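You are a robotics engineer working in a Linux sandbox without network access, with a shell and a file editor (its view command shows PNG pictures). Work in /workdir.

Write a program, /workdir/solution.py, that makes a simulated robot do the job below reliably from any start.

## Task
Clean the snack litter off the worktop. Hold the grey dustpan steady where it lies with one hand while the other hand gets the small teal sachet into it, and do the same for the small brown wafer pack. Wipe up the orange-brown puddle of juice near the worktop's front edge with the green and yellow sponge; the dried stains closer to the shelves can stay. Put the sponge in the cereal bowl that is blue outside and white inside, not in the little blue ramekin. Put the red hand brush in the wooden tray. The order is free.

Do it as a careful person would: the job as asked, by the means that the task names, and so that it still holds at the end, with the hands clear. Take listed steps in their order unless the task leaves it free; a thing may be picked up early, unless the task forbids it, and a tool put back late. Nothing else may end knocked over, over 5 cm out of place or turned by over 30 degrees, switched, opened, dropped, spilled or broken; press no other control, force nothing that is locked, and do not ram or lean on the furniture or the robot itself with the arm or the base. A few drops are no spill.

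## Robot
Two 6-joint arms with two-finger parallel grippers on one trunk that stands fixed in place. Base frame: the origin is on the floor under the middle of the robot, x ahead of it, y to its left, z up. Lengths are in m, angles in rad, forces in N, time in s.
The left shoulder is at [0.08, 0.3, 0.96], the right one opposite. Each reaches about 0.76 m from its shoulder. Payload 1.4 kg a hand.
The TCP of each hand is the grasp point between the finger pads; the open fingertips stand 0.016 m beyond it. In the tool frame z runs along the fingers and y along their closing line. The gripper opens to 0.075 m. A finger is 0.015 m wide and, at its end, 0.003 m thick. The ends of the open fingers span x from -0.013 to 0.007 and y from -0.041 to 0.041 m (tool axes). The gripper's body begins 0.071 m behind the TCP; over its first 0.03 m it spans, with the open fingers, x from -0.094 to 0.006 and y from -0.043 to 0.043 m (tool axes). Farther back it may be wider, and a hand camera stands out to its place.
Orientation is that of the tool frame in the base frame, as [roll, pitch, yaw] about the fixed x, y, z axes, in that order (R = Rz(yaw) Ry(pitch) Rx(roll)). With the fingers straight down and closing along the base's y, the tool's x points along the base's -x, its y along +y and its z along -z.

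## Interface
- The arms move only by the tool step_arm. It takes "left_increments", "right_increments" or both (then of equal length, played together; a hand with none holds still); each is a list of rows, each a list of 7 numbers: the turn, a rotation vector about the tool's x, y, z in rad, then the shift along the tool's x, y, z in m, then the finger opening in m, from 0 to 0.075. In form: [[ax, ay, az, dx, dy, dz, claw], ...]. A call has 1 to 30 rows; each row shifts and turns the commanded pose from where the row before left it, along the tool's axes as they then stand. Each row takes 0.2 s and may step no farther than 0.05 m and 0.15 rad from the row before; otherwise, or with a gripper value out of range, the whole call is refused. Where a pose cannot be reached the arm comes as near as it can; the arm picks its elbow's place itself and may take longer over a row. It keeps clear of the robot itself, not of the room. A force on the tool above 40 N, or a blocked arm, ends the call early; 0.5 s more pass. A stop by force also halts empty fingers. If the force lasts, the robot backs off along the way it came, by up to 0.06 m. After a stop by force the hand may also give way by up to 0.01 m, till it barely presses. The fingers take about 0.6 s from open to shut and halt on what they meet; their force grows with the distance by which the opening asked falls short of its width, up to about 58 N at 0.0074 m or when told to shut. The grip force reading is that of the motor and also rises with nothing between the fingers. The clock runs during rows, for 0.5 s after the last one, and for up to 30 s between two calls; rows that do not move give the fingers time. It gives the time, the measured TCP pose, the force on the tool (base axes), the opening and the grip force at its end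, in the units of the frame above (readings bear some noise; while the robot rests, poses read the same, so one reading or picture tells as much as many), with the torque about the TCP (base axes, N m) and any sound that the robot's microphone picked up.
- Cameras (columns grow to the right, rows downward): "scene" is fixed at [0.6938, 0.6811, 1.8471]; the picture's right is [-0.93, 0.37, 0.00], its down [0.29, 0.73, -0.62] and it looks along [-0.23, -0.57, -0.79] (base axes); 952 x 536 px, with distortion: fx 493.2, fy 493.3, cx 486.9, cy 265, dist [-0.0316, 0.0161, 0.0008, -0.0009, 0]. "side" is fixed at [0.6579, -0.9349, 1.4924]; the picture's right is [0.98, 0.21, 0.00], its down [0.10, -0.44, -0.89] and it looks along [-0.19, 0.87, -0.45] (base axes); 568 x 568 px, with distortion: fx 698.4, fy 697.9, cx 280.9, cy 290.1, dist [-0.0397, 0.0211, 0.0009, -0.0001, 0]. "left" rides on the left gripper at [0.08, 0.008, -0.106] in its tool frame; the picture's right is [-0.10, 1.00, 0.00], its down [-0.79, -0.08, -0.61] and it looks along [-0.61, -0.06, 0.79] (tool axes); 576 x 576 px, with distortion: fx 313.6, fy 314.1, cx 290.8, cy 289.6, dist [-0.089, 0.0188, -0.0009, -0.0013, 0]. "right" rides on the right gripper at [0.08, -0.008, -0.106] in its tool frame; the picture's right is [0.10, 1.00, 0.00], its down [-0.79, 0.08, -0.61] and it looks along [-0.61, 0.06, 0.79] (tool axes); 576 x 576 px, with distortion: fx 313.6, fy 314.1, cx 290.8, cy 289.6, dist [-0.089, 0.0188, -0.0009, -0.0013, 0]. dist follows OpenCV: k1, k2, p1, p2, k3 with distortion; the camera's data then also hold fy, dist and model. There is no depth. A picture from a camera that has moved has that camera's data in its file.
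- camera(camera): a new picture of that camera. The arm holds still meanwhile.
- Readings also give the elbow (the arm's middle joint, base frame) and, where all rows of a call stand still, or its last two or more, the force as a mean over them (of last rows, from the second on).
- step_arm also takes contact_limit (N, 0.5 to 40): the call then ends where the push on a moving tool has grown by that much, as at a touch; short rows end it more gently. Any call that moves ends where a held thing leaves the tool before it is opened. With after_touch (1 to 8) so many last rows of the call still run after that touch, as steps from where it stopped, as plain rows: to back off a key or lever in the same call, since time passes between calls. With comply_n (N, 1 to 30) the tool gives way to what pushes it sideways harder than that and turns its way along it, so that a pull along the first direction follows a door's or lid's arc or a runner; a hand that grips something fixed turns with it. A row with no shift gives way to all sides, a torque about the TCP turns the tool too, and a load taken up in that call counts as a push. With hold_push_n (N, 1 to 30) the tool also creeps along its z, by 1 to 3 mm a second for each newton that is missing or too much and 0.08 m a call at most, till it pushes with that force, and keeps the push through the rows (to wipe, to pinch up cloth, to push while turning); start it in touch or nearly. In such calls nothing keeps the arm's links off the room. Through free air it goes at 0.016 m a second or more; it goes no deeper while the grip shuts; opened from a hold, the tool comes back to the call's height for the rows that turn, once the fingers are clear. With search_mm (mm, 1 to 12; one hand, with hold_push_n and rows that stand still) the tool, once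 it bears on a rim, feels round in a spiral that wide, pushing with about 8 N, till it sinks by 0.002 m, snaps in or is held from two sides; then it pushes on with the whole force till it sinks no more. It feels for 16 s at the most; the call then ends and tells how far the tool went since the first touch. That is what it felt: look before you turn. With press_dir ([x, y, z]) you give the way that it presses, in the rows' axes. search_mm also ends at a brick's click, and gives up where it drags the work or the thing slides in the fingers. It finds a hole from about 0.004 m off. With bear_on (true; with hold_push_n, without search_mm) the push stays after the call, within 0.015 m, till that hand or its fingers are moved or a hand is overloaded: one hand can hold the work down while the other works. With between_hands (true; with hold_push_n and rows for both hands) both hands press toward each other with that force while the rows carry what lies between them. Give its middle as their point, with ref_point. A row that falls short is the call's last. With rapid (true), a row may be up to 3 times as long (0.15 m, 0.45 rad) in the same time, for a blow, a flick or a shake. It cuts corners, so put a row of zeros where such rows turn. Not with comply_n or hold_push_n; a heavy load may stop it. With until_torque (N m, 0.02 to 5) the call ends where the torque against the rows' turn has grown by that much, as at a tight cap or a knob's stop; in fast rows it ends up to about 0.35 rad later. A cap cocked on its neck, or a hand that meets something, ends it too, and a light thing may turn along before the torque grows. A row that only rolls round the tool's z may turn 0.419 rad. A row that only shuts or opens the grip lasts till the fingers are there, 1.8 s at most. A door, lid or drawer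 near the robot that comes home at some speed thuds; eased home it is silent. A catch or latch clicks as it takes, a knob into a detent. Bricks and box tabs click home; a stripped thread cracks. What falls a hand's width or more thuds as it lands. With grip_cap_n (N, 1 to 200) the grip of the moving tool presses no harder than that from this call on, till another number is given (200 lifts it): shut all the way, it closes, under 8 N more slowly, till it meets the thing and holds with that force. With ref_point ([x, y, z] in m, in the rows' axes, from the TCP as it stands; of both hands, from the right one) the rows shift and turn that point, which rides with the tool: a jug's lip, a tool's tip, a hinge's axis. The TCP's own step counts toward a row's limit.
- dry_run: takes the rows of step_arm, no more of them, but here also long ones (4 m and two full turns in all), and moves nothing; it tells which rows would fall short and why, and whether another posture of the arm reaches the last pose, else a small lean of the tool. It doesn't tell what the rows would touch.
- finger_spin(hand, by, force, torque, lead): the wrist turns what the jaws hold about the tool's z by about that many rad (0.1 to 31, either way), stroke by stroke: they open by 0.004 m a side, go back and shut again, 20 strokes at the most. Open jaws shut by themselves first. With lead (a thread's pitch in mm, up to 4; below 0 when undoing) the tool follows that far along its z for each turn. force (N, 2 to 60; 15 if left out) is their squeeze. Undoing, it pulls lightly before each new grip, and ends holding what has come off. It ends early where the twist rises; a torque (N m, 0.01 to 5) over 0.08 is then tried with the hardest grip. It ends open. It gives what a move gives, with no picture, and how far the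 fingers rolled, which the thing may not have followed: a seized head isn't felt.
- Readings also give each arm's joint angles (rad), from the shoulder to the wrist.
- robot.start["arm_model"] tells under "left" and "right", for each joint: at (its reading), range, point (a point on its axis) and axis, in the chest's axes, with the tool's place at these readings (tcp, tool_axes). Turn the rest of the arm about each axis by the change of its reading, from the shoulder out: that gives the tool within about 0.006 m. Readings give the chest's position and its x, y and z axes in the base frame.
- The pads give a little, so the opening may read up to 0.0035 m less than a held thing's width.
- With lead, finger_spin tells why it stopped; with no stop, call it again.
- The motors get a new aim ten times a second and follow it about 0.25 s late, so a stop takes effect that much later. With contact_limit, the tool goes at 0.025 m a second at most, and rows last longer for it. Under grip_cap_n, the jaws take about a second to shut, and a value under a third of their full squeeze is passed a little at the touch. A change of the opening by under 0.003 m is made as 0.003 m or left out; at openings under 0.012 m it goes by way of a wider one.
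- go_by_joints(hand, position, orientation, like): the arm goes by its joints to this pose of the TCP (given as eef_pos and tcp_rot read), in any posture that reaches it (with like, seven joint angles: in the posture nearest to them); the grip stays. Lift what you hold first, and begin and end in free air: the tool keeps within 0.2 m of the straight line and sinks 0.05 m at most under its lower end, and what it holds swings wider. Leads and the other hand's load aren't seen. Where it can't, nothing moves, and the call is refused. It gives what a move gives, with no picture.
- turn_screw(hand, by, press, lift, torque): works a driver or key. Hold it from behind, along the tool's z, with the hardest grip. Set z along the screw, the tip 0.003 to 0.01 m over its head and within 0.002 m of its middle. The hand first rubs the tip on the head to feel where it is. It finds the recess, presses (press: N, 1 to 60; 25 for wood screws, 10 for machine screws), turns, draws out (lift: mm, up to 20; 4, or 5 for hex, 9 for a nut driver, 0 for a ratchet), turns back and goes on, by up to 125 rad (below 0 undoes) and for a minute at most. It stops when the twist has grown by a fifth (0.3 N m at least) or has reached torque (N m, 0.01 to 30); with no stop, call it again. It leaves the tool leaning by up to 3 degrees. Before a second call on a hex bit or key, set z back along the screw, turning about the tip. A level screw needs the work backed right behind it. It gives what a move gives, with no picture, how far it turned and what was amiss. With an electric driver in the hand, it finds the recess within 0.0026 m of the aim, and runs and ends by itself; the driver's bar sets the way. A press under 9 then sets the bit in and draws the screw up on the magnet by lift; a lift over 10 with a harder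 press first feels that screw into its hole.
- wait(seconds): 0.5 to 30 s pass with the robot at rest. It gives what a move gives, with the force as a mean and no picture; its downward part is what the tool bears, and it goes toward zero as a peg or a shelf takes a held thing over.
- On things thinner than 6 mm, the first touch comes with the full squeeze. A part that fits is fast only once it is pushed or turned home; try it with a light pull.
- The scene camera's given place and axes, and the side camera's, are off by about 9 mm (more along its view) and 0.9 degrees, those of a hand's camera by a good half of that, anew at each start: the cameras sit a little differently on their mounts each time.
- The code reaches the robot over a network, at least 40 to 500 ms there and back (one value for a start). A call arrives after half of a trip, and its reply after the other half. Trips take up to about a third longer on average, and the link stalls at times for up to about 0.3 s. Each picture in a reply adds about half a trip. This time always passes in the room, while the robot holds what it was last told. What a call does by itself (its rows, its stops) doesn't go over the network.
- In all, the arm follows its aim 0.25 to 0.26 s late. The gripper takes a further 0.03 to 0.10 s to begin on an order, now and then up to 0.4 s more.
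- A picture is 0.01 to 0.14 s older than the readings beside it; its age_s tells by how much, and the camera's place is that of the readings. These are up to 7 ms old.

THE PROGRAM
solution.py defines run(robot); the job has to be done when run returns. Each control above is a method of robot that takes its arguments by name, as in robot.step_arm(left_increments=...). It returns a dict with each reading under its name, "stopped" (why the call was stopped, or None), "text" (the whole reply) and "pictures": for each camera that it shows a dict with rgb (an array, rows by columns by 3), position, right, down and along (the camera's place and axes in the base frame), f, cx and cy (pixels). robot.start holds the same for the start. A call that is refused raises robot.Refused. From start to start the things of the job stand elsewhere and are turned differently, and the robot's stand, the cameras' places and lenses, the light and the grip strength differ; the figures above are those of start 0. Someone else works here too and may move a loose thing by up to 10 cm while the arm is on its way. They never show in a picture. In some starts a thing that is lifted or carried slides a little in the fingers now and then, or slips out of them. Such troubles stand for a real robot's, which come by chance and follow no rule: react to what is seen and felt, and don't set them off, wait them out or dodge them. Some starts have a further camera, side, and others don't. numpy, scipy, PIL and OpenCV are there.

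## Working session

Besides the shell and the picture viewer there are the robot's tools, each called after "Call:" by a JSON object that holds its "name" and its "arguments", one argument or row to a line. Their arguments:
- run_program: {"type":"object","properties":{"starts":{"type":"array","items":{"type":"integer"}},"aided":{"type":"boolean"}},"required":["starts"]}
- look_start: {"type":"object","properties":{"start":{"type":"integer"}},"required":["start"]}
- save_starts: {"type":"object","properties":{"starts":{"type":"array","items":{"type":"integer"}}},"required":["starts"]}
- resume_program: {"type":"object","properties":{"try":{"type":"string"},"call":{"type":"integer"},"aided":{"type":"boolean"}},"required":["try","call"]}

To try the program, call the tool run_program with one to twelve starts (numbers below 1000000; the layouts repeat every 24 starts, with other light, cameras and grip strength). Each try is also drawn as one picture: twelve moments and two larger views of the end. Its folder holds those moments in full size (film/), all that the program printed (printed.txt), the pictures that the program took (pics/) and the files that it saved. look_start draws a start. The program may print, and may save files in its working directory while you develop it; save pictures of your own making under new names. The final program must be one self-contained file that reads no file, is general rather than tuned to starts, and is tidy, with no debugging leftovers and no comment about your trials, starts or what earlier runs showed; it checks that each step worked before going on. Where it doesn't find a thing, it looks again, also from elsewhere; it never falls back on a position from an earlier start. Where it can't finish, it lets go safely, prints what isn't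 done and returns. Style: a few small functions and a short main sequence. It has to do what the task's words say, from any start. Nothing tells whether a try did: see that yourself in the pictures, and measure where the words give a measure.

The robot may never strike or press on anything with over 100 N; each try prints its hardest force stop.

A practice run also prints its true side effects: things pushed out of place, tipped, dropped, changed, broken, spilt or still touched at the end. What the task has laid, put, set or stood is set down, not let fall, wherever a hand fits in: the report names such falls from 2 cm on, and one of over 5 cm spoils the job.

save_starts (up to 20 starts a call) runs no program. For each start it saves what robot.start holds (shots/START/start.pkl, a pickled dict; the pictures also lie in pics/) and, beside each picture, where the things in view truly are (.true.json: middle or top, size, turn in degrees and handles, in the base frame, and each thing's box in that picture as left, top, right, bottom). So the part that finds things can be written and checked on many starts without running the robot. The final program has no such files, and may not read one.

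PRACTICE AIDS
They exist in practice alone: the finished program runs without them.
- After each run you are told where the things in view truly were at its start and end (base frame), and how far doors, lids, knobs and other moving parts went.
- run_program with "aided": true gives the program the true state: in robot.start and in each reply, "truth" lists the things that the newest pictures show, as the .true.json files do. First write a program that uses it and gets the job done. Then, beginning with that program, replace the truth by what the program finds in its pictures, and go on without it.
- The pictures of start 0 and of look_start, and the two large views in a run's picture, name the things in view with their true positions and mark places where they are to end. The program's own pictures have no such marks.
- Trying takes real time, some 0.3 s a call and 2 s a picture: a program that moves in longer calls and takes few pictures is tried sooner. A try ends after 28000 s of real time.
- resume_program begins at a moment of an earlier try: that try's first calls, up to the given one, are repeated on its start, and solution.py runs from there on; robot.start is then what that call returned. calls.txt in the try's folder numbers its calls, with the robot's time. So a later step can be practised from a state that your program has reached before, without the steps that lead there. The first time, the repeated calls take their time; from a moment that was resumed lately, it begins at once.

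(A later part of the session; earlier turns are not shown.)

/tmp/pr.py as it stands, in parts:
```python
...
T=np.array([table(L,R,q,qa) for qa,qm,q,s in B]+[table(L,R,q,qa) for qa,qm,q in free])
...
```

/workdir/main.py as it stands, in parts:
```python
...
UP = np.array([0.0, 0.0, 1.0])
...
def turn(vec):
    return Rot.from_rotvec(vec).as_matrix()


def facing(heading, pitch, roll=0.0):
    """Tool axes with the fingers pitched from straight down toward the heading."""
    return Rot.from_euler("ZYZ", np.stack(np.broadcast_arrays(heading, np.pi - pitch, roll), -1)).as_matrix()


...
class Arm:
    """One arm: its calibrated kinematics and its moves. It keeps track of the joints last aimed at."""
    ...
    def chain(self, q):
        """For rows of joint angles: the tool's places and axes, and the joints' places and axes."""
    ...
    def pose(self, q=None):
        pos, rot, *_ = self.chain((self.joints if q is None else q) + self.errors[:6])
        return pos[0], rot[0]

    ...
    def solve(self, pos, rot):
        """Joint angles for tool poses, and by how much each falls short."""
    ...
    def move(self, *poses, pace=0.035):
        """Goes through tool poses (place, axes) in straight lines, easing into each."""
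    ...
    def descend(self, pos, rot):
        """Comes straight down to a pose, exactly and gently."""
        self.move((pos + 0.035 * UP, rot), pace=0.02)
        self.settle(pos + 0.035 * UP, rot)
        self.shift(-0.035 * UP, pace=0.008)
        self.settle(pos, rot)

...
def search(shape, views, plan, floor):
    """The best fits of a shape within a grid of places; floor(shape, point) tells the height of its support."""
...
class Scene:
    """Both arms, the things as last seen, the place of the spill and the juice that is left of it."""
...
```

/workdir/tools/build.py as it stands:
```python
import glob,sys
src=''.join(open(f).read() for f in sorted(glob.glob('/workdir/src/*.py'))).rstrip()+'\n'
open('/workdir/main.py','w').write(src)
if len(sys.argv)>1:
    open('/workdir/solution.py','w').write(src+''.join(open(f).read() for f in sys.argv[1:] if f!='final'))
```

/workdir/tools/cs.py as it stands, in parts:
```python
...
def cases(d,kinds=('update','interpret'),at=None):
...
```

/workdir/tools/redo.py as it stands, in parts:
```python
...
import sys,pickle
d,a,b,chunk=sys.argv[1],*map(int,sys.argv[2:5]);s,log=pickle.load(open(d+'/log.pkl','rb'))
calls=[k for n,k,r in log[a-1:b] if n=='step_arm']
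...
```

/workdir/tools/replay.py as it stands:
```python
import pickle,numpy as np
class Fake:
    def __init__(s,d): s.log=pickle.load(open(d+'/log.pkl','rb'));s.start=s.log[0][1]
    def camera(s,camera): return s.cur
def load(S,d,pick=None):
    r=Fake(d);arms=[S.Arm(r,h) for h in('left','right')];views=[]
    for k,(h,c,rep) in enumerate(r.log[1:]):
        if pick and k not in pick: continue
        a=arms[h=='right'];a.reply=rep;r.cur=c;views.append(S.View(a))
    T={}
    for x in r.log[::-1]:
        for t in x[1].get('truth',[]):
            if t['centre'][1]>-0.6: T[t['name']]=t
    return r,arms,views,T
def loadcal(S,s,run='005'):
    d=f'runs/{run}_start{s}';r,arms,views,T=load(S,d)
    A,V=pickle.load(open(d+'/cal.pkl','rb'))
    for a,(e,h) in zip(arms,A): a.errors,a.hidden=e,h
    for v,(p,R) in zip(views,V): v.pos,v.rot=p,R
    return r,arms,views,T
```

```bash
cd /workdir && cat >> /tmp/pr.py <<'E'
nb=len(B);o=np.argsort(T[:,0,2])[:10]
print([(int(i<nb),round(T[i,0,2],3),round(T[i,1,2],3),round(T[i,1,3],3)) for i in o])
def f(r,T): return (T-r[:,None]-r).reshape(len(T),-1).min(1)
from scipy.optimize import least_squares
sol=least_squares(lambda r:np.r_[f(r,T[:nb]),np.minimum(f(r,T[nb:]),0)],np.array([.08,.05,.05,.03,.02,.02]),loss='soft_l1',f_scale=.005)
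print(sol.x,np.percentile(f(sol.x,T[:nb]),[0,10,50,90,100]))
E
python3 /tmp/pr.py | tail -2
```

```text
[(0, np.float64(0.138), np.float64(0.075), np.float64(0.129)), (0, np.float64(0.142), np.float64(0.074), np.float64(0.121)), (1, np.float64(0.147), np.float64(0.07), np.float64(0.117)), (1, np.float64(0.151), np.float64(0.092), np.float64(0.111)), (0, np.float64(0.154), np.float64(0.071), np.float64(0.112)), (0, np.float64(0.155), np.float64(0.128), np.float64(0.151)), (0, np.float64(0.157), np.float64(0.09), np.float64(0.142)), (1, np.float64(0.158), np.float64(0.072), np.float64(0.118)), (0, np.float64(0.162), np.float64(0.11), np.float64(0.158)), (0, np.float64(0.162), np.float64(0.097), np.float64(0.131))]
[0.08  0.061 0.043 0.02  0.01  0.003] [-0.034 -0.014  0.001  0.025  0.064]
```

```bash
cd /workdir && cat > /tmp/probe2.py <<'E'

def run(robot):
    import re
    for side in ("left", "right"):
        R = Rot.from_euler("xyz", robot.start[side + "_tcp_rot"]).as_matrix()
        for name, d in zip("+x +y +z -x -y -z".split(), np.vstack([np.eye(3), -np.eye(3)])):
            t = robot.dry_run(**{side + "_increments": [[0, 0, 0, *(0.005 * d @ R), 0.0]] * 16})["text"]
            m = re.search(r"short: row ([\d, ]+) \(row \d+: ([a-z ]+)", t)
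            print(side[0], name, (m[1].split(", ")[0], m[1].split(", ")[-1], m[2][-9:]) if m else t[:20])
E
python3 tools/build.py /tmp/probe2.py; sed -n 150,160p runs/014_start30/calls.txt | cut -c1-100
```

```text
150 304.5 s step_arm
151 306.3 s step_arm
152 307.3 s step_arm
153 309.3 s step_arm
154 314.5 s step_arm
155 315.9 s step_arm
156 321.2 s step_arm
157 324.6 s step_arm
158 325.4 s step_arm
159 326.4 s step_arm
160 329.4 s step_arm
```

Call:
{"name": "resume_program", "arguments": {
  "try": "014_start30",
  "call": 157
}}

```text
start 30: the program ran to its end; ended at 326 s after 12 calls; force stops 0; side effects: dustpan is still touched; mint sachet is still touched; sponge was laid on the spill, not wiped over it; picture: runs/017_start30/film.png
truly, at the start (base frame, m): dustpan middle [0.542, 0.05, 0.912], turned 0.0 degrees; mint sachet middle [0.504, 0.239, 0.913], turned -66.0 degrees; wafer pack middle [0.586, 0.228, 0.927], turned 138.0 degrees; sponge middle [0.418, 0.432, 0.896]; cereal bowl middle [0.712, 0.342, 0.914], turned -178.0 degrees; hand brush middle [0.479, -0.125, 0.919], turned 0.0 degrees; wooden tray middle [0.585, -0.33, 0.911], turned 0.0 degrees; flour scoop middle [0.48, -0.6, 0.901], turned -70.0 degrees
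truly, at the end (base frame, m): dustpan middle [0.543, 0.048, 0.912], turned 1.0 degrees; mint sachet middle [0.592, -0.008, 0.955]; wafer pack middle [0.586, 0.228, 0.927], turned 138.0 degrees; sponge middle [0.418, 0.432, 0.896], turned -140.0 degrees; cereal bowl middle [0.712, 0.342, 0.914], turned -178.0 degrees; hand brush middle [0.479, -0.13, 0.919], turned 0.0 degrees; wooden tray middle [0.585, -0.33, 0.911], turned 0.0 degrees; fruit chew pouch middle [0.864, -0.134, 0.988], turned -93.0 degrees; fruit chew pouch middle [0.891, -0.081, 0.99], turned -93.0 degrees; almond butter jar middle [0.899, 0.057, 0.99], turned -87.0 degrees; fruit chew pouch middle [0.91, -0.087, 0.978], turned -93.0 degrees; jar lid middle [0.899, 0.057, 1.045], turned -87.0 degrees; fruit chew pouch middle [0.886, -0.16, 0.981], turned -93.0 degrees; peanut butter jar middle [0.898, 0.138, 0.99], turned -90.0 degrees; fruit chew pouch middle [0.931, -0.058, 0.984], turned -93.0 degrees; fruit chew pouch middle [0.927, -0.118, 0.992], turned -93.0 degrees
truly, parts that move: kitchen scale tare button slides from 0 (shut) to 2 (open) mm: -0 at the start, -0 to -0 on the way, -0 at the end; top right pantry counter drawer slides from 0 (shut) to 705 (open) mm: 0 at the start, 0 to 0 on the way, 0 at the end; dial turns from 0 (shut) to 355 (open) degrees: 0 at the start, 0 to 0 on the way, 0 at the end; second right pantry counter drawer slides from 0 (shut) to 705 (open) mm: 0 at the start, 0 to 0 on the way, 0 at the end; middle pantry counter cupboard door turns from 0 (shut) to 94 (open) degrees: 0 at the start, 0 to 0 on the way, 0 at the end
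l +x ('1', '16', 'other arm')
l +y every row is in reac
l +z ('1', '16', 'other arm')
l -x every row is in reac
l -y ('1', '16', 'other arm')
l -z ('9', '16', 'other arm')
r +x every row is in reac
r +y ('1', '16', 'other arm')
r +z ('1', '16', 'other arm')
r -x ('1', '16', 'other arm')
r -y every row is in reac
r -z every row is in reac
```

```bash
cd /workdir
cat > /tmp/lag.py <<'E'
import sys,pickle,types,glob;sys.path[:0]=['/workdir']
import numpy as np,main as S
from scipy.spatial.transform import Rotation as Rot
out=[]
for d in sorted(glob.glob('/workdir/runs/01[34]_start*')):
    start,log=pickle.load(open(d+'/log.pkl','rb'))
    sc=S.Scene(types.SimpleNamespace(start=start))
    cmd={a.side:a.pose() for a in sc.arms};rows_out=[]
    for i,(n,k,r) in enumerate(log):
        if n!='step_arm': continue
        a=sc.arms['right_increments' in k];p,R=cmd[a.side];P,RR=[],[]
        for row in k[a.side+'_increments']:
            p=p+R@row[3:6];R=R@S.turn(row[:3]);P.append(p);RR.append(R)
        a.reply=r;bad=bool(r['stopped']) or any('reach' in x for x in r)
        q,miss=a.solve(np.array(P),np.array(RR))
        cmd[a.side]=a.pose() if bad else (p,R)
        rows_out.append((i+1,a.side,q,a.joints,bad or miss.max()>.001,k.get('grip_cap_n')))
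    out.append((d,rows_out))
pickle.dump(out,open('/tmp/lag.pkl','wb'))
E
OMP_NUM_THREADS=1 python3 /tmp/lag.py && cat > /tmp/lag2.py <<'E'
import pickle,numpy as np,matplotlib;matplotlib.use('Agg');import matplotlib.pyplot as plt
D=pickle.load(open('/tmp/lag.pkl','rb'))
fig,ax=plt.subplots(2,3,figsize=(13,7));ax=ax.ravel()
import sys,types;sys.path[:0]=['/workdir'];import main as S
for d,rows in D:
    start=pickle.load(open(d+'/log.pkl','rb'))[0];sc=S.Scene(types.SimpleNamespace(start=start))
    last={a.side:a.joints for a in sc.arms};ok={'left':1,'right':1};X=[];Y=[];C=[]
    for n,side,q,m,bad,g in rows:
        if bad: ok[side]=0
        if ok[side]:
            a=sc.arms[side=='right'];pos,rot,pts,axes=a.chain(m)
            c=pos[0]+rot[0]@[-.04,0,-.13]
            X.append(np.einsum('ji,ji->j',np.cross(c-pts[0],[0,0,-1]),axes[0]));Y.append(q[-1]-m)
            mv=m-last[side];rev=(q[-1]-q[max(len(q)-5,0)])
            C.append(np.where((abs(mv)>.02)&(mv*rev>0),np.sign(mv),0))
        last[side]=m
    X,Y,C=map(np.array,(X,Y,C))
    for j in range(6):
        for s,c in((0,'.8'),(1,'r'),(-1,'b')): ax[j].plot(X[C[:,j]==s,j],Y[C[:,j]==s,j],'.',c=c,ms=3,zorder=abs(s))
plt.tight_layout();plt.savefig('/workdir/view/a.png',dpi=75)
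E
python3 /tmp/lag2.py
```

```text
Traceback (most recent call last):
  File "/tmp/lag2.py", line 1, in <module>
    import pickle,numpy as np,matplotlib;matplotlib.use('Agg');import matplotlib.pyplot as plt
    ^^^^^^^^^^^^^^^^^^^^^^^^^^^^^^^^^^^^
ModuleNotFoundError: No module named 'matplotlib'
```

View /workdir/view/a.png

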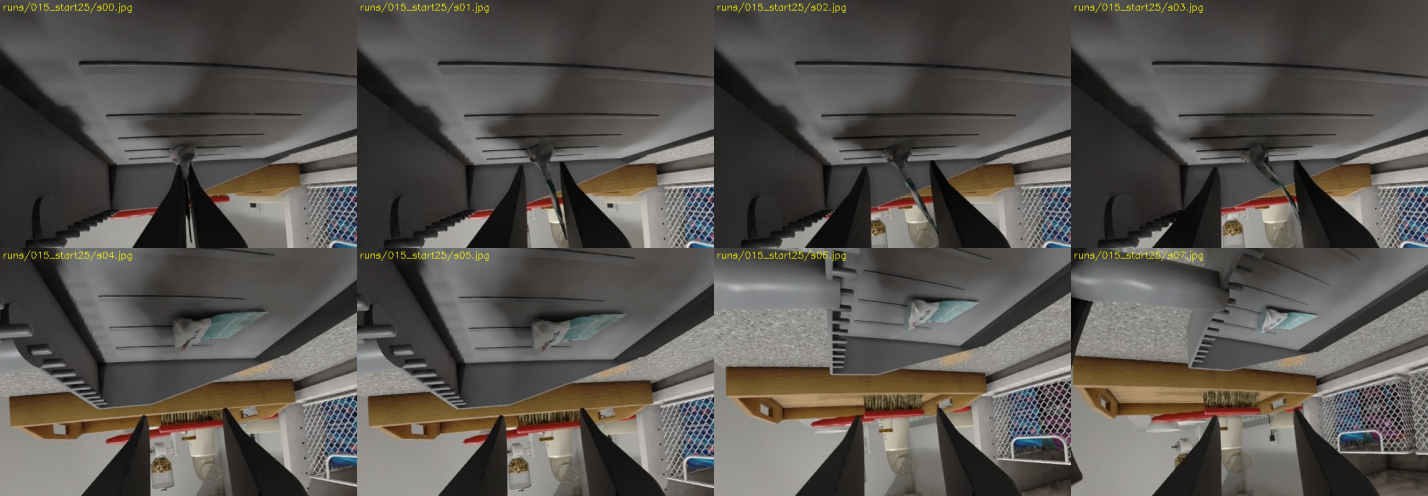

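```bash
cd /workdir && cat > /tmp/lag2.py <<'E'
import pickle,numpy as np
np.set_printoptions(precision=1,suppress=True,linewidth=170)
D=pickle.load(open('/tmp/lag.pkl','rb'))
import sys,types;sys.path[:0]=['/workdir'];import main as S
A=[]
for d,rows in D:
    start=pickle.load(open(d+'/log.pkl','rb'))[0];sc=S.Scene(types.SimpleNamespace(start=start))
    last={a.side:a.joints for a in sc.arms};ok={'left':1,'right':1};X=[];Y=[];C=[];W=[]
    for n,side,q,m,bad,g in rows:
        if bad: ok[side]=0
        if ok[side]:
            a=sc.arms[side=='right'];pos,rot,pts,axes=a.chain(m)
            c=pos[0]+rot[0]@[-.04,0,-.13]
            X.append(np.einsum('ji,ji->j',np.cross(c-pts[0],[0,0,-1]),axes[0]));Y.append(q[-1]-m);W.append(side=='right')
            mv=m-last[side];rev=(q[-1]-q[max(len(q)-7,0)])
            C.append(np.where((abs(mv)>.02)&(mv*rev>0)&(abs(rev)>.02),np.sign(mv),0))
        last[side]=m
    X,Y,C,W=map(np.array,(X,Y,C,W));A.append((X,Y,C,W))
    o=[]
    for j in range(6):
        k=(C[:,j]!=0)&~W;M=np.c_[np.ones(k.sum()),C[k,j]];b=np.linalg.lstsq(M,Y[k,j],rcond=None)[0];o.append(f"{1000*b[0]:.0f}±{1000*b[1]:.0f}({1000*np.std(Y[k,j]-M@b):.0f})")
    print(d[-7:],*o)
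X,Y,C,W=[np.concatenate(z) for z in zip(*A)]
for j in range(6):
    k=C[:,j]!=0;M=np.c_[np.ones(k.sum()),X[k,j],C[k,j],C[k,j]*abs(X[k,j])];b=np.linalg.lstsq(M,Y[k,j],rcond=None)[0]
    print(j,k.sum(),1000*b,'res',round(1000*np.std(Y[k,j]-M@b),1),'X',100*np.percentile(X[k,j],[5,95]))
E
python3 /tmp/lag2.py
```

```text
_start1 1±4(3) -2±9(8) 5±5(17) -8±7(10) 0±7(3) 2±4(3)
_start8 -3±3(3) 11±15(20) -22±17(34) 9±12(18) -1±6(3) -0±6(4)
start25 -0±4(2) -5±13(25) -5±2(35) 2±8(22) 0±8(2) 1±5(2)
start26 -3±3(4) -1±9(7) 2±7(10) -0±6(7) -1±7(3) -4±4(5)
start27 -0±3(3) 8±9(11) -12±13(18) 6±7(12) -2±6(5) 0±5(4)
start28 -6±5(6) 1±8(7) -6±7(10) 3±8(9) -6±5(9) -6±6(6)
start29 -2±5(3) 3±13(7) -6±12(12) -0±9(8) -4±4(6) -1±5(4)
start30 -2±4(2) 1±9(8) -4±7(7) 2±7(6) -1±5(3) -0±3(2)
0 685 [-0.2  0.   3.9  0. ] res 5.2 X [0. 0.]
1 688 [ 0.7 -2.4 -3.7 39.3] res 11.1 X [20.7 51.8]
2 845 [  4.6 -32.5   9.2  -4.1] res 18.3 X [25.7 33.3]
3 881 [ -0.2 -29.1   4.5  39. ] res 14.0 X [2.6 8.7]
4 656 [   0.1 -159.3    4.8   95. ] res 6.6 X [-1.2  1.5]
5 740 [  -0.8 2150.8    4.2 2923.8] res 4.9 X [-0.1  0.1]
```

```bash
cd /workdir && grep -h "see wooden\|see cereal\|see dustpan" runs/014_*/trace.txt | cut -c1-90 | sort -k3,3 | awk '{$1="";print}' | head -40; cat tools/rp.py
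```

```text
 see cereal bowl [680, 330, 912] d [0, 1] y-1 q0.15/0.18
 see cereal bowl [619, 317, 912] d [-1, 2] y4 q0.48/0.57
 see cereal bowl [714, 367, 912] d [2, 0] y-0 q0.67/0.69
 see cereal bowl [714, 338, 912] d [1, 1] y0 q0.66/0.66
 see cereal bowl [566, 231, 912] d [1, -4] y21 q-0.25/-0.08
 see dustpan [547, 32, 912] d [0, 0] y-0 q0.15/0.15
 see dustpan [558, 41, 912] d [2, 1] y-0 q0.14/0.16
 see dustpan [669, -20, 912] d [0, 0] y0 q0.16/0.16
 see dustpan [547, 32, 912] d [0, 0] y-0 q0.18/0.18
 see dustpan [669, -20, 912] d [0, 0] y0 q0.15/0.15
 see dustpan MOVED [674, 6, 912] d [5, 27] y-1 q0.12/0.24
 see dustpan [674, 6, 912] d [0, 0] y-0 q0.24/0.24
 see dustpan [507, -102, 912] d [0, 0] y-0 q0.37/0.37
 see dustpan [534, -4, 912] d [0, 0] y-0 q0.17/0.17
 see dustpan [547, 32, 912] d [0, 0] y-0 q0.16/0.16
 see dustpan [492, -6, 912] d [0, 0] y-0 q0.52/0.52
 see wooden tray [593, -397, 911] d [0, 0] y-0 q0.46/0.46
 see wooden tray [593, -396, 911] d [1, -4] y0 q0.47/0.48
 see wooden tray [532, -491, 911] d [0, 0] y0 q0.64/0.64
 see wooden tray [595, -341, 911] d [0, 0] y-0 q0.47/0.47
 see wooden tray [580, -350, 911] d [0, 0] y-0 q0.51/0.51
 see wooden tray [581, -392, 911] d [2, -9] y0 q0.43/0.47
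 see wooden tray [531, -389, 911] d [0, 0] y0 q0.68/0.68
 see wooden tray [595, -341, 911] d [0, 0] y-0 q0.48/0.48
 see wooden tray [593, -397, 911] d [0, 0] y-0 q0.47/0.47
"""offline helpers for main.py on the survey logs"""
import sys,pickle,time,os;sys.path[:0]=['/workdir','/workdir/tools']
import numpy as np,cv2,main as S
from replay import load;from mont import mont
np.set_printoptions(suppress=True,precision=3,linewidth=170)
NAMES={'teal sachet':'mint sachet'}
STARTS=(0,1,2,3,4,7,8,10,12,15,19,21)
def get(s):
    d=f'runs/005_start{s}';r,arms,views,T=load(S,d)
    sc=S.Scene(r);sc.arms=sc.left,sc.right=arms
    if not os.path.exists(d+'/cal2.pkl'):
        e=S.calibrate(arms,views);pickle.dump((e,[(a.errors,a.mask,a.white) for a in arms],[(v.pos,v.rot) for v in views]),open(d+'/cal2.pkl','wb'))
    sc.edge,A,V=pickle.load(open(d+'/cal2.pkl','rb'))
    for a,x in zip(arms,A): a.errors,a.mask,a.white=x
    for v,x in zip(views,V): v.pos,v.rot=x;v.hidden=v.arm.mask
    return sc,views,T
def draw(v,things,rows=330):
    im=v.rgb[...,::-1].copy()
    for t in things:
        for _,rings in t.shape.parts:
            cv2.polylines(im,[cv2.convexHull(np.int32(16*v.project(t.world(np.vstack(rings)))))],True,(0,255,255),1,cv2.LINE_AA,4)
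    return im[:rows]
```

```bash
cd /workdir && cat > /tmp/sim.py <<'E'
import sys,pickle,types;sys.path[:0]=['/workdir']
import numpy as np,main as S
from scipy.spatial.transform import Rotation as Rot
np.set_printoptions(precision=1,suppress=True,linewidth=170)
start=pickle.load(open('/workdir/runs/016_start0/probe.pkl','rb'))[0];UP=S.UP
class Sim:
    def __init__(s,rng):
        s.start=start;s.k=S.Arm(s,'left');s.k.low=s.k.low.copy();s.k.low[2]=.13;p,R=s.k.pose();s.p=p+rng.normal(0,.003,3);s.R=R@S.turn(rng.normal(0,.008,3));s.q=s.k.joints;s.b=np.array([4,17,10,8,6,5])*1e-3*rng.uniform(.8,1.3);s.low=9
    def step_arm(s,left_increments,**k):
        P,RR=[],[]
        for row in left_increments: s.p=s.p+s.R@row[3:6];s.R=s.R@S.turn(row[:3]);P.append(s.p);RR.append(s.R)
        for a in s.k.solve(np.array(P),np.array(RR))[0]: s.q=np.clip(s.q,a-s.b,a+s.b);s.low=min(s.low,s.k.pose(s.q)[0][2])
        return {'left_joint angles':np.insert(s.q,2,0),'stopped':None}
def old(a,pos,rot): a.descend(pos,rot)
def mk(steps):
    def f(a,pos,rot):
        aim,axes=pos,rot
        for h,g,o in steps:
            a.move((aim+h*UP,axes),pace=.02 if h>.03 else .008);at,held=a.pose();aim=aim+(pos+h*UP-at)*g
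            if o: axes=rot@held.T@axes
    return f
V=UP
schemes={'old':old,'A':mk([(.045,1,1),(.025,1,0),(.01,1,0),(0,V,0),(0,V,0)]),'B':mk([(.045,1,1),(.025,1,0),(.01,1,0),(0.002,V,0),(0,V,0)]),'C':mk([(.045,1,1),(.024,1,0),(.008,V,0),(0,V,0)]),'D':mk([(.045,1,0),(.024,1,0),(.008,1,0),(0,V,0)]),'E':mk([(.04,1,1),(.015,1,0),(0,V,0)])}
a0=S.Arm(types.SimpleNamespace(start=start),'left');rng=np.random.default_rng(0);cases=[]
while len(cases)<60:
    pos=np.array([rng.uniform(.4,.76),rng.uniform(0,.45),rng.uniform(.905,.96)]);rot=S.facing(rng.uniform(-1.2,.5),rng.uniform(.5,1.2))
    q,m=a0.solve(np.array([pos,pos+.07*UP]),np.array([rot,rot]))
    if m.max()<.001 and q[:,2].min()>.3 and (q[0,2]<.8)==(len(cases)%2==0): cases.append((pos,rot))
for name,f in schemes.items():
    E=[]
    for i,(pos,rot) in enumerate(cases):
        sim=Sim(np.random.default_rng(i));a=S.Arm(sim,'left')
        a.move((pos+[-.1,.03,.13],rot),(pos+.07*UP,rot))
        try: f(a,pos,rot)
        except S.Failure: pass
        at,held=a.pose();e=at-pos;E.append([1000*np.hypot(*e[:2]),1000*abs(e[2]),1000*(pos[2]-sim.low),np.degrees(Rot.from_matrix(rot.T@held).magnitude())])
    E=np.array(E);print(name,'far',np.median(E[::2],0),E[::2].max(0),'near',np.median(E[1::2],0),E[1::2].max(0))
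E
OMP_NUM_THREADS=1 timeout 550 python3 /tmp/sim.py
```

```text
(no output)
```

```bash
cd /workdir && sed -i 's/while len(cases)<60/while len(cases)<30/; s/E\[1::2\].max(0))/E[1::2].max(0),flush=True)/; s/^for name,f in schemes.items():/print("cases",flush=True)\nfor name,f in schemes.items():/' /tmp/sim.py && (time OMP_NUM_THREADS=1 timeout 400 python3 /tmp/sim.py) 2>&1 | tail -12; uptime
```

```text
cases
old far [ 0.4  2.4 -2.4  0.3] [1.4 7.7 2.2 0.9] near [0.8 0.2 0.1 0.1] [1.4 3.7 3.7 0.4]
A far [ 0.4  1.5 -1.4  0.5] [0.8 5.7 5.7 1.5] near [0.3 0.  0.  0.2] [1.1 0.1 0.1 0.5]
B far [ 0.3  1.9 -1.8  0.5] [0.7 5.1 5.1 1.5] near [0.3 0.  0.  0.2] [1.1 0.3 0.  0.5]
C far [ 0.5  2.6 -2.6  0.5] [4.4 6.2 0.  1.5] near [0.7 0.  0.  0.2] [1.2 0.8 0.1 0.5]
D far [ 0.4  3.  -2.   1.2] [ 1.  11.4 11.4  2.2] near [0.2 0.  0.  1. ] [0.6 0.7 0.  2.5]
E far [ 0.3  4.6 -4.6  0.4] [ 2.9  7.3 -1.2  1.5] near [0.5 0.1 0.1 0.2] [1.1 1.5 0.4 0.5]

real	6m8.507s
user	6m5.505s
sys	0m0.164s
 17:56:57 up  6:31,  0 users,  load average: 1.00, 0.97, 0.67
```

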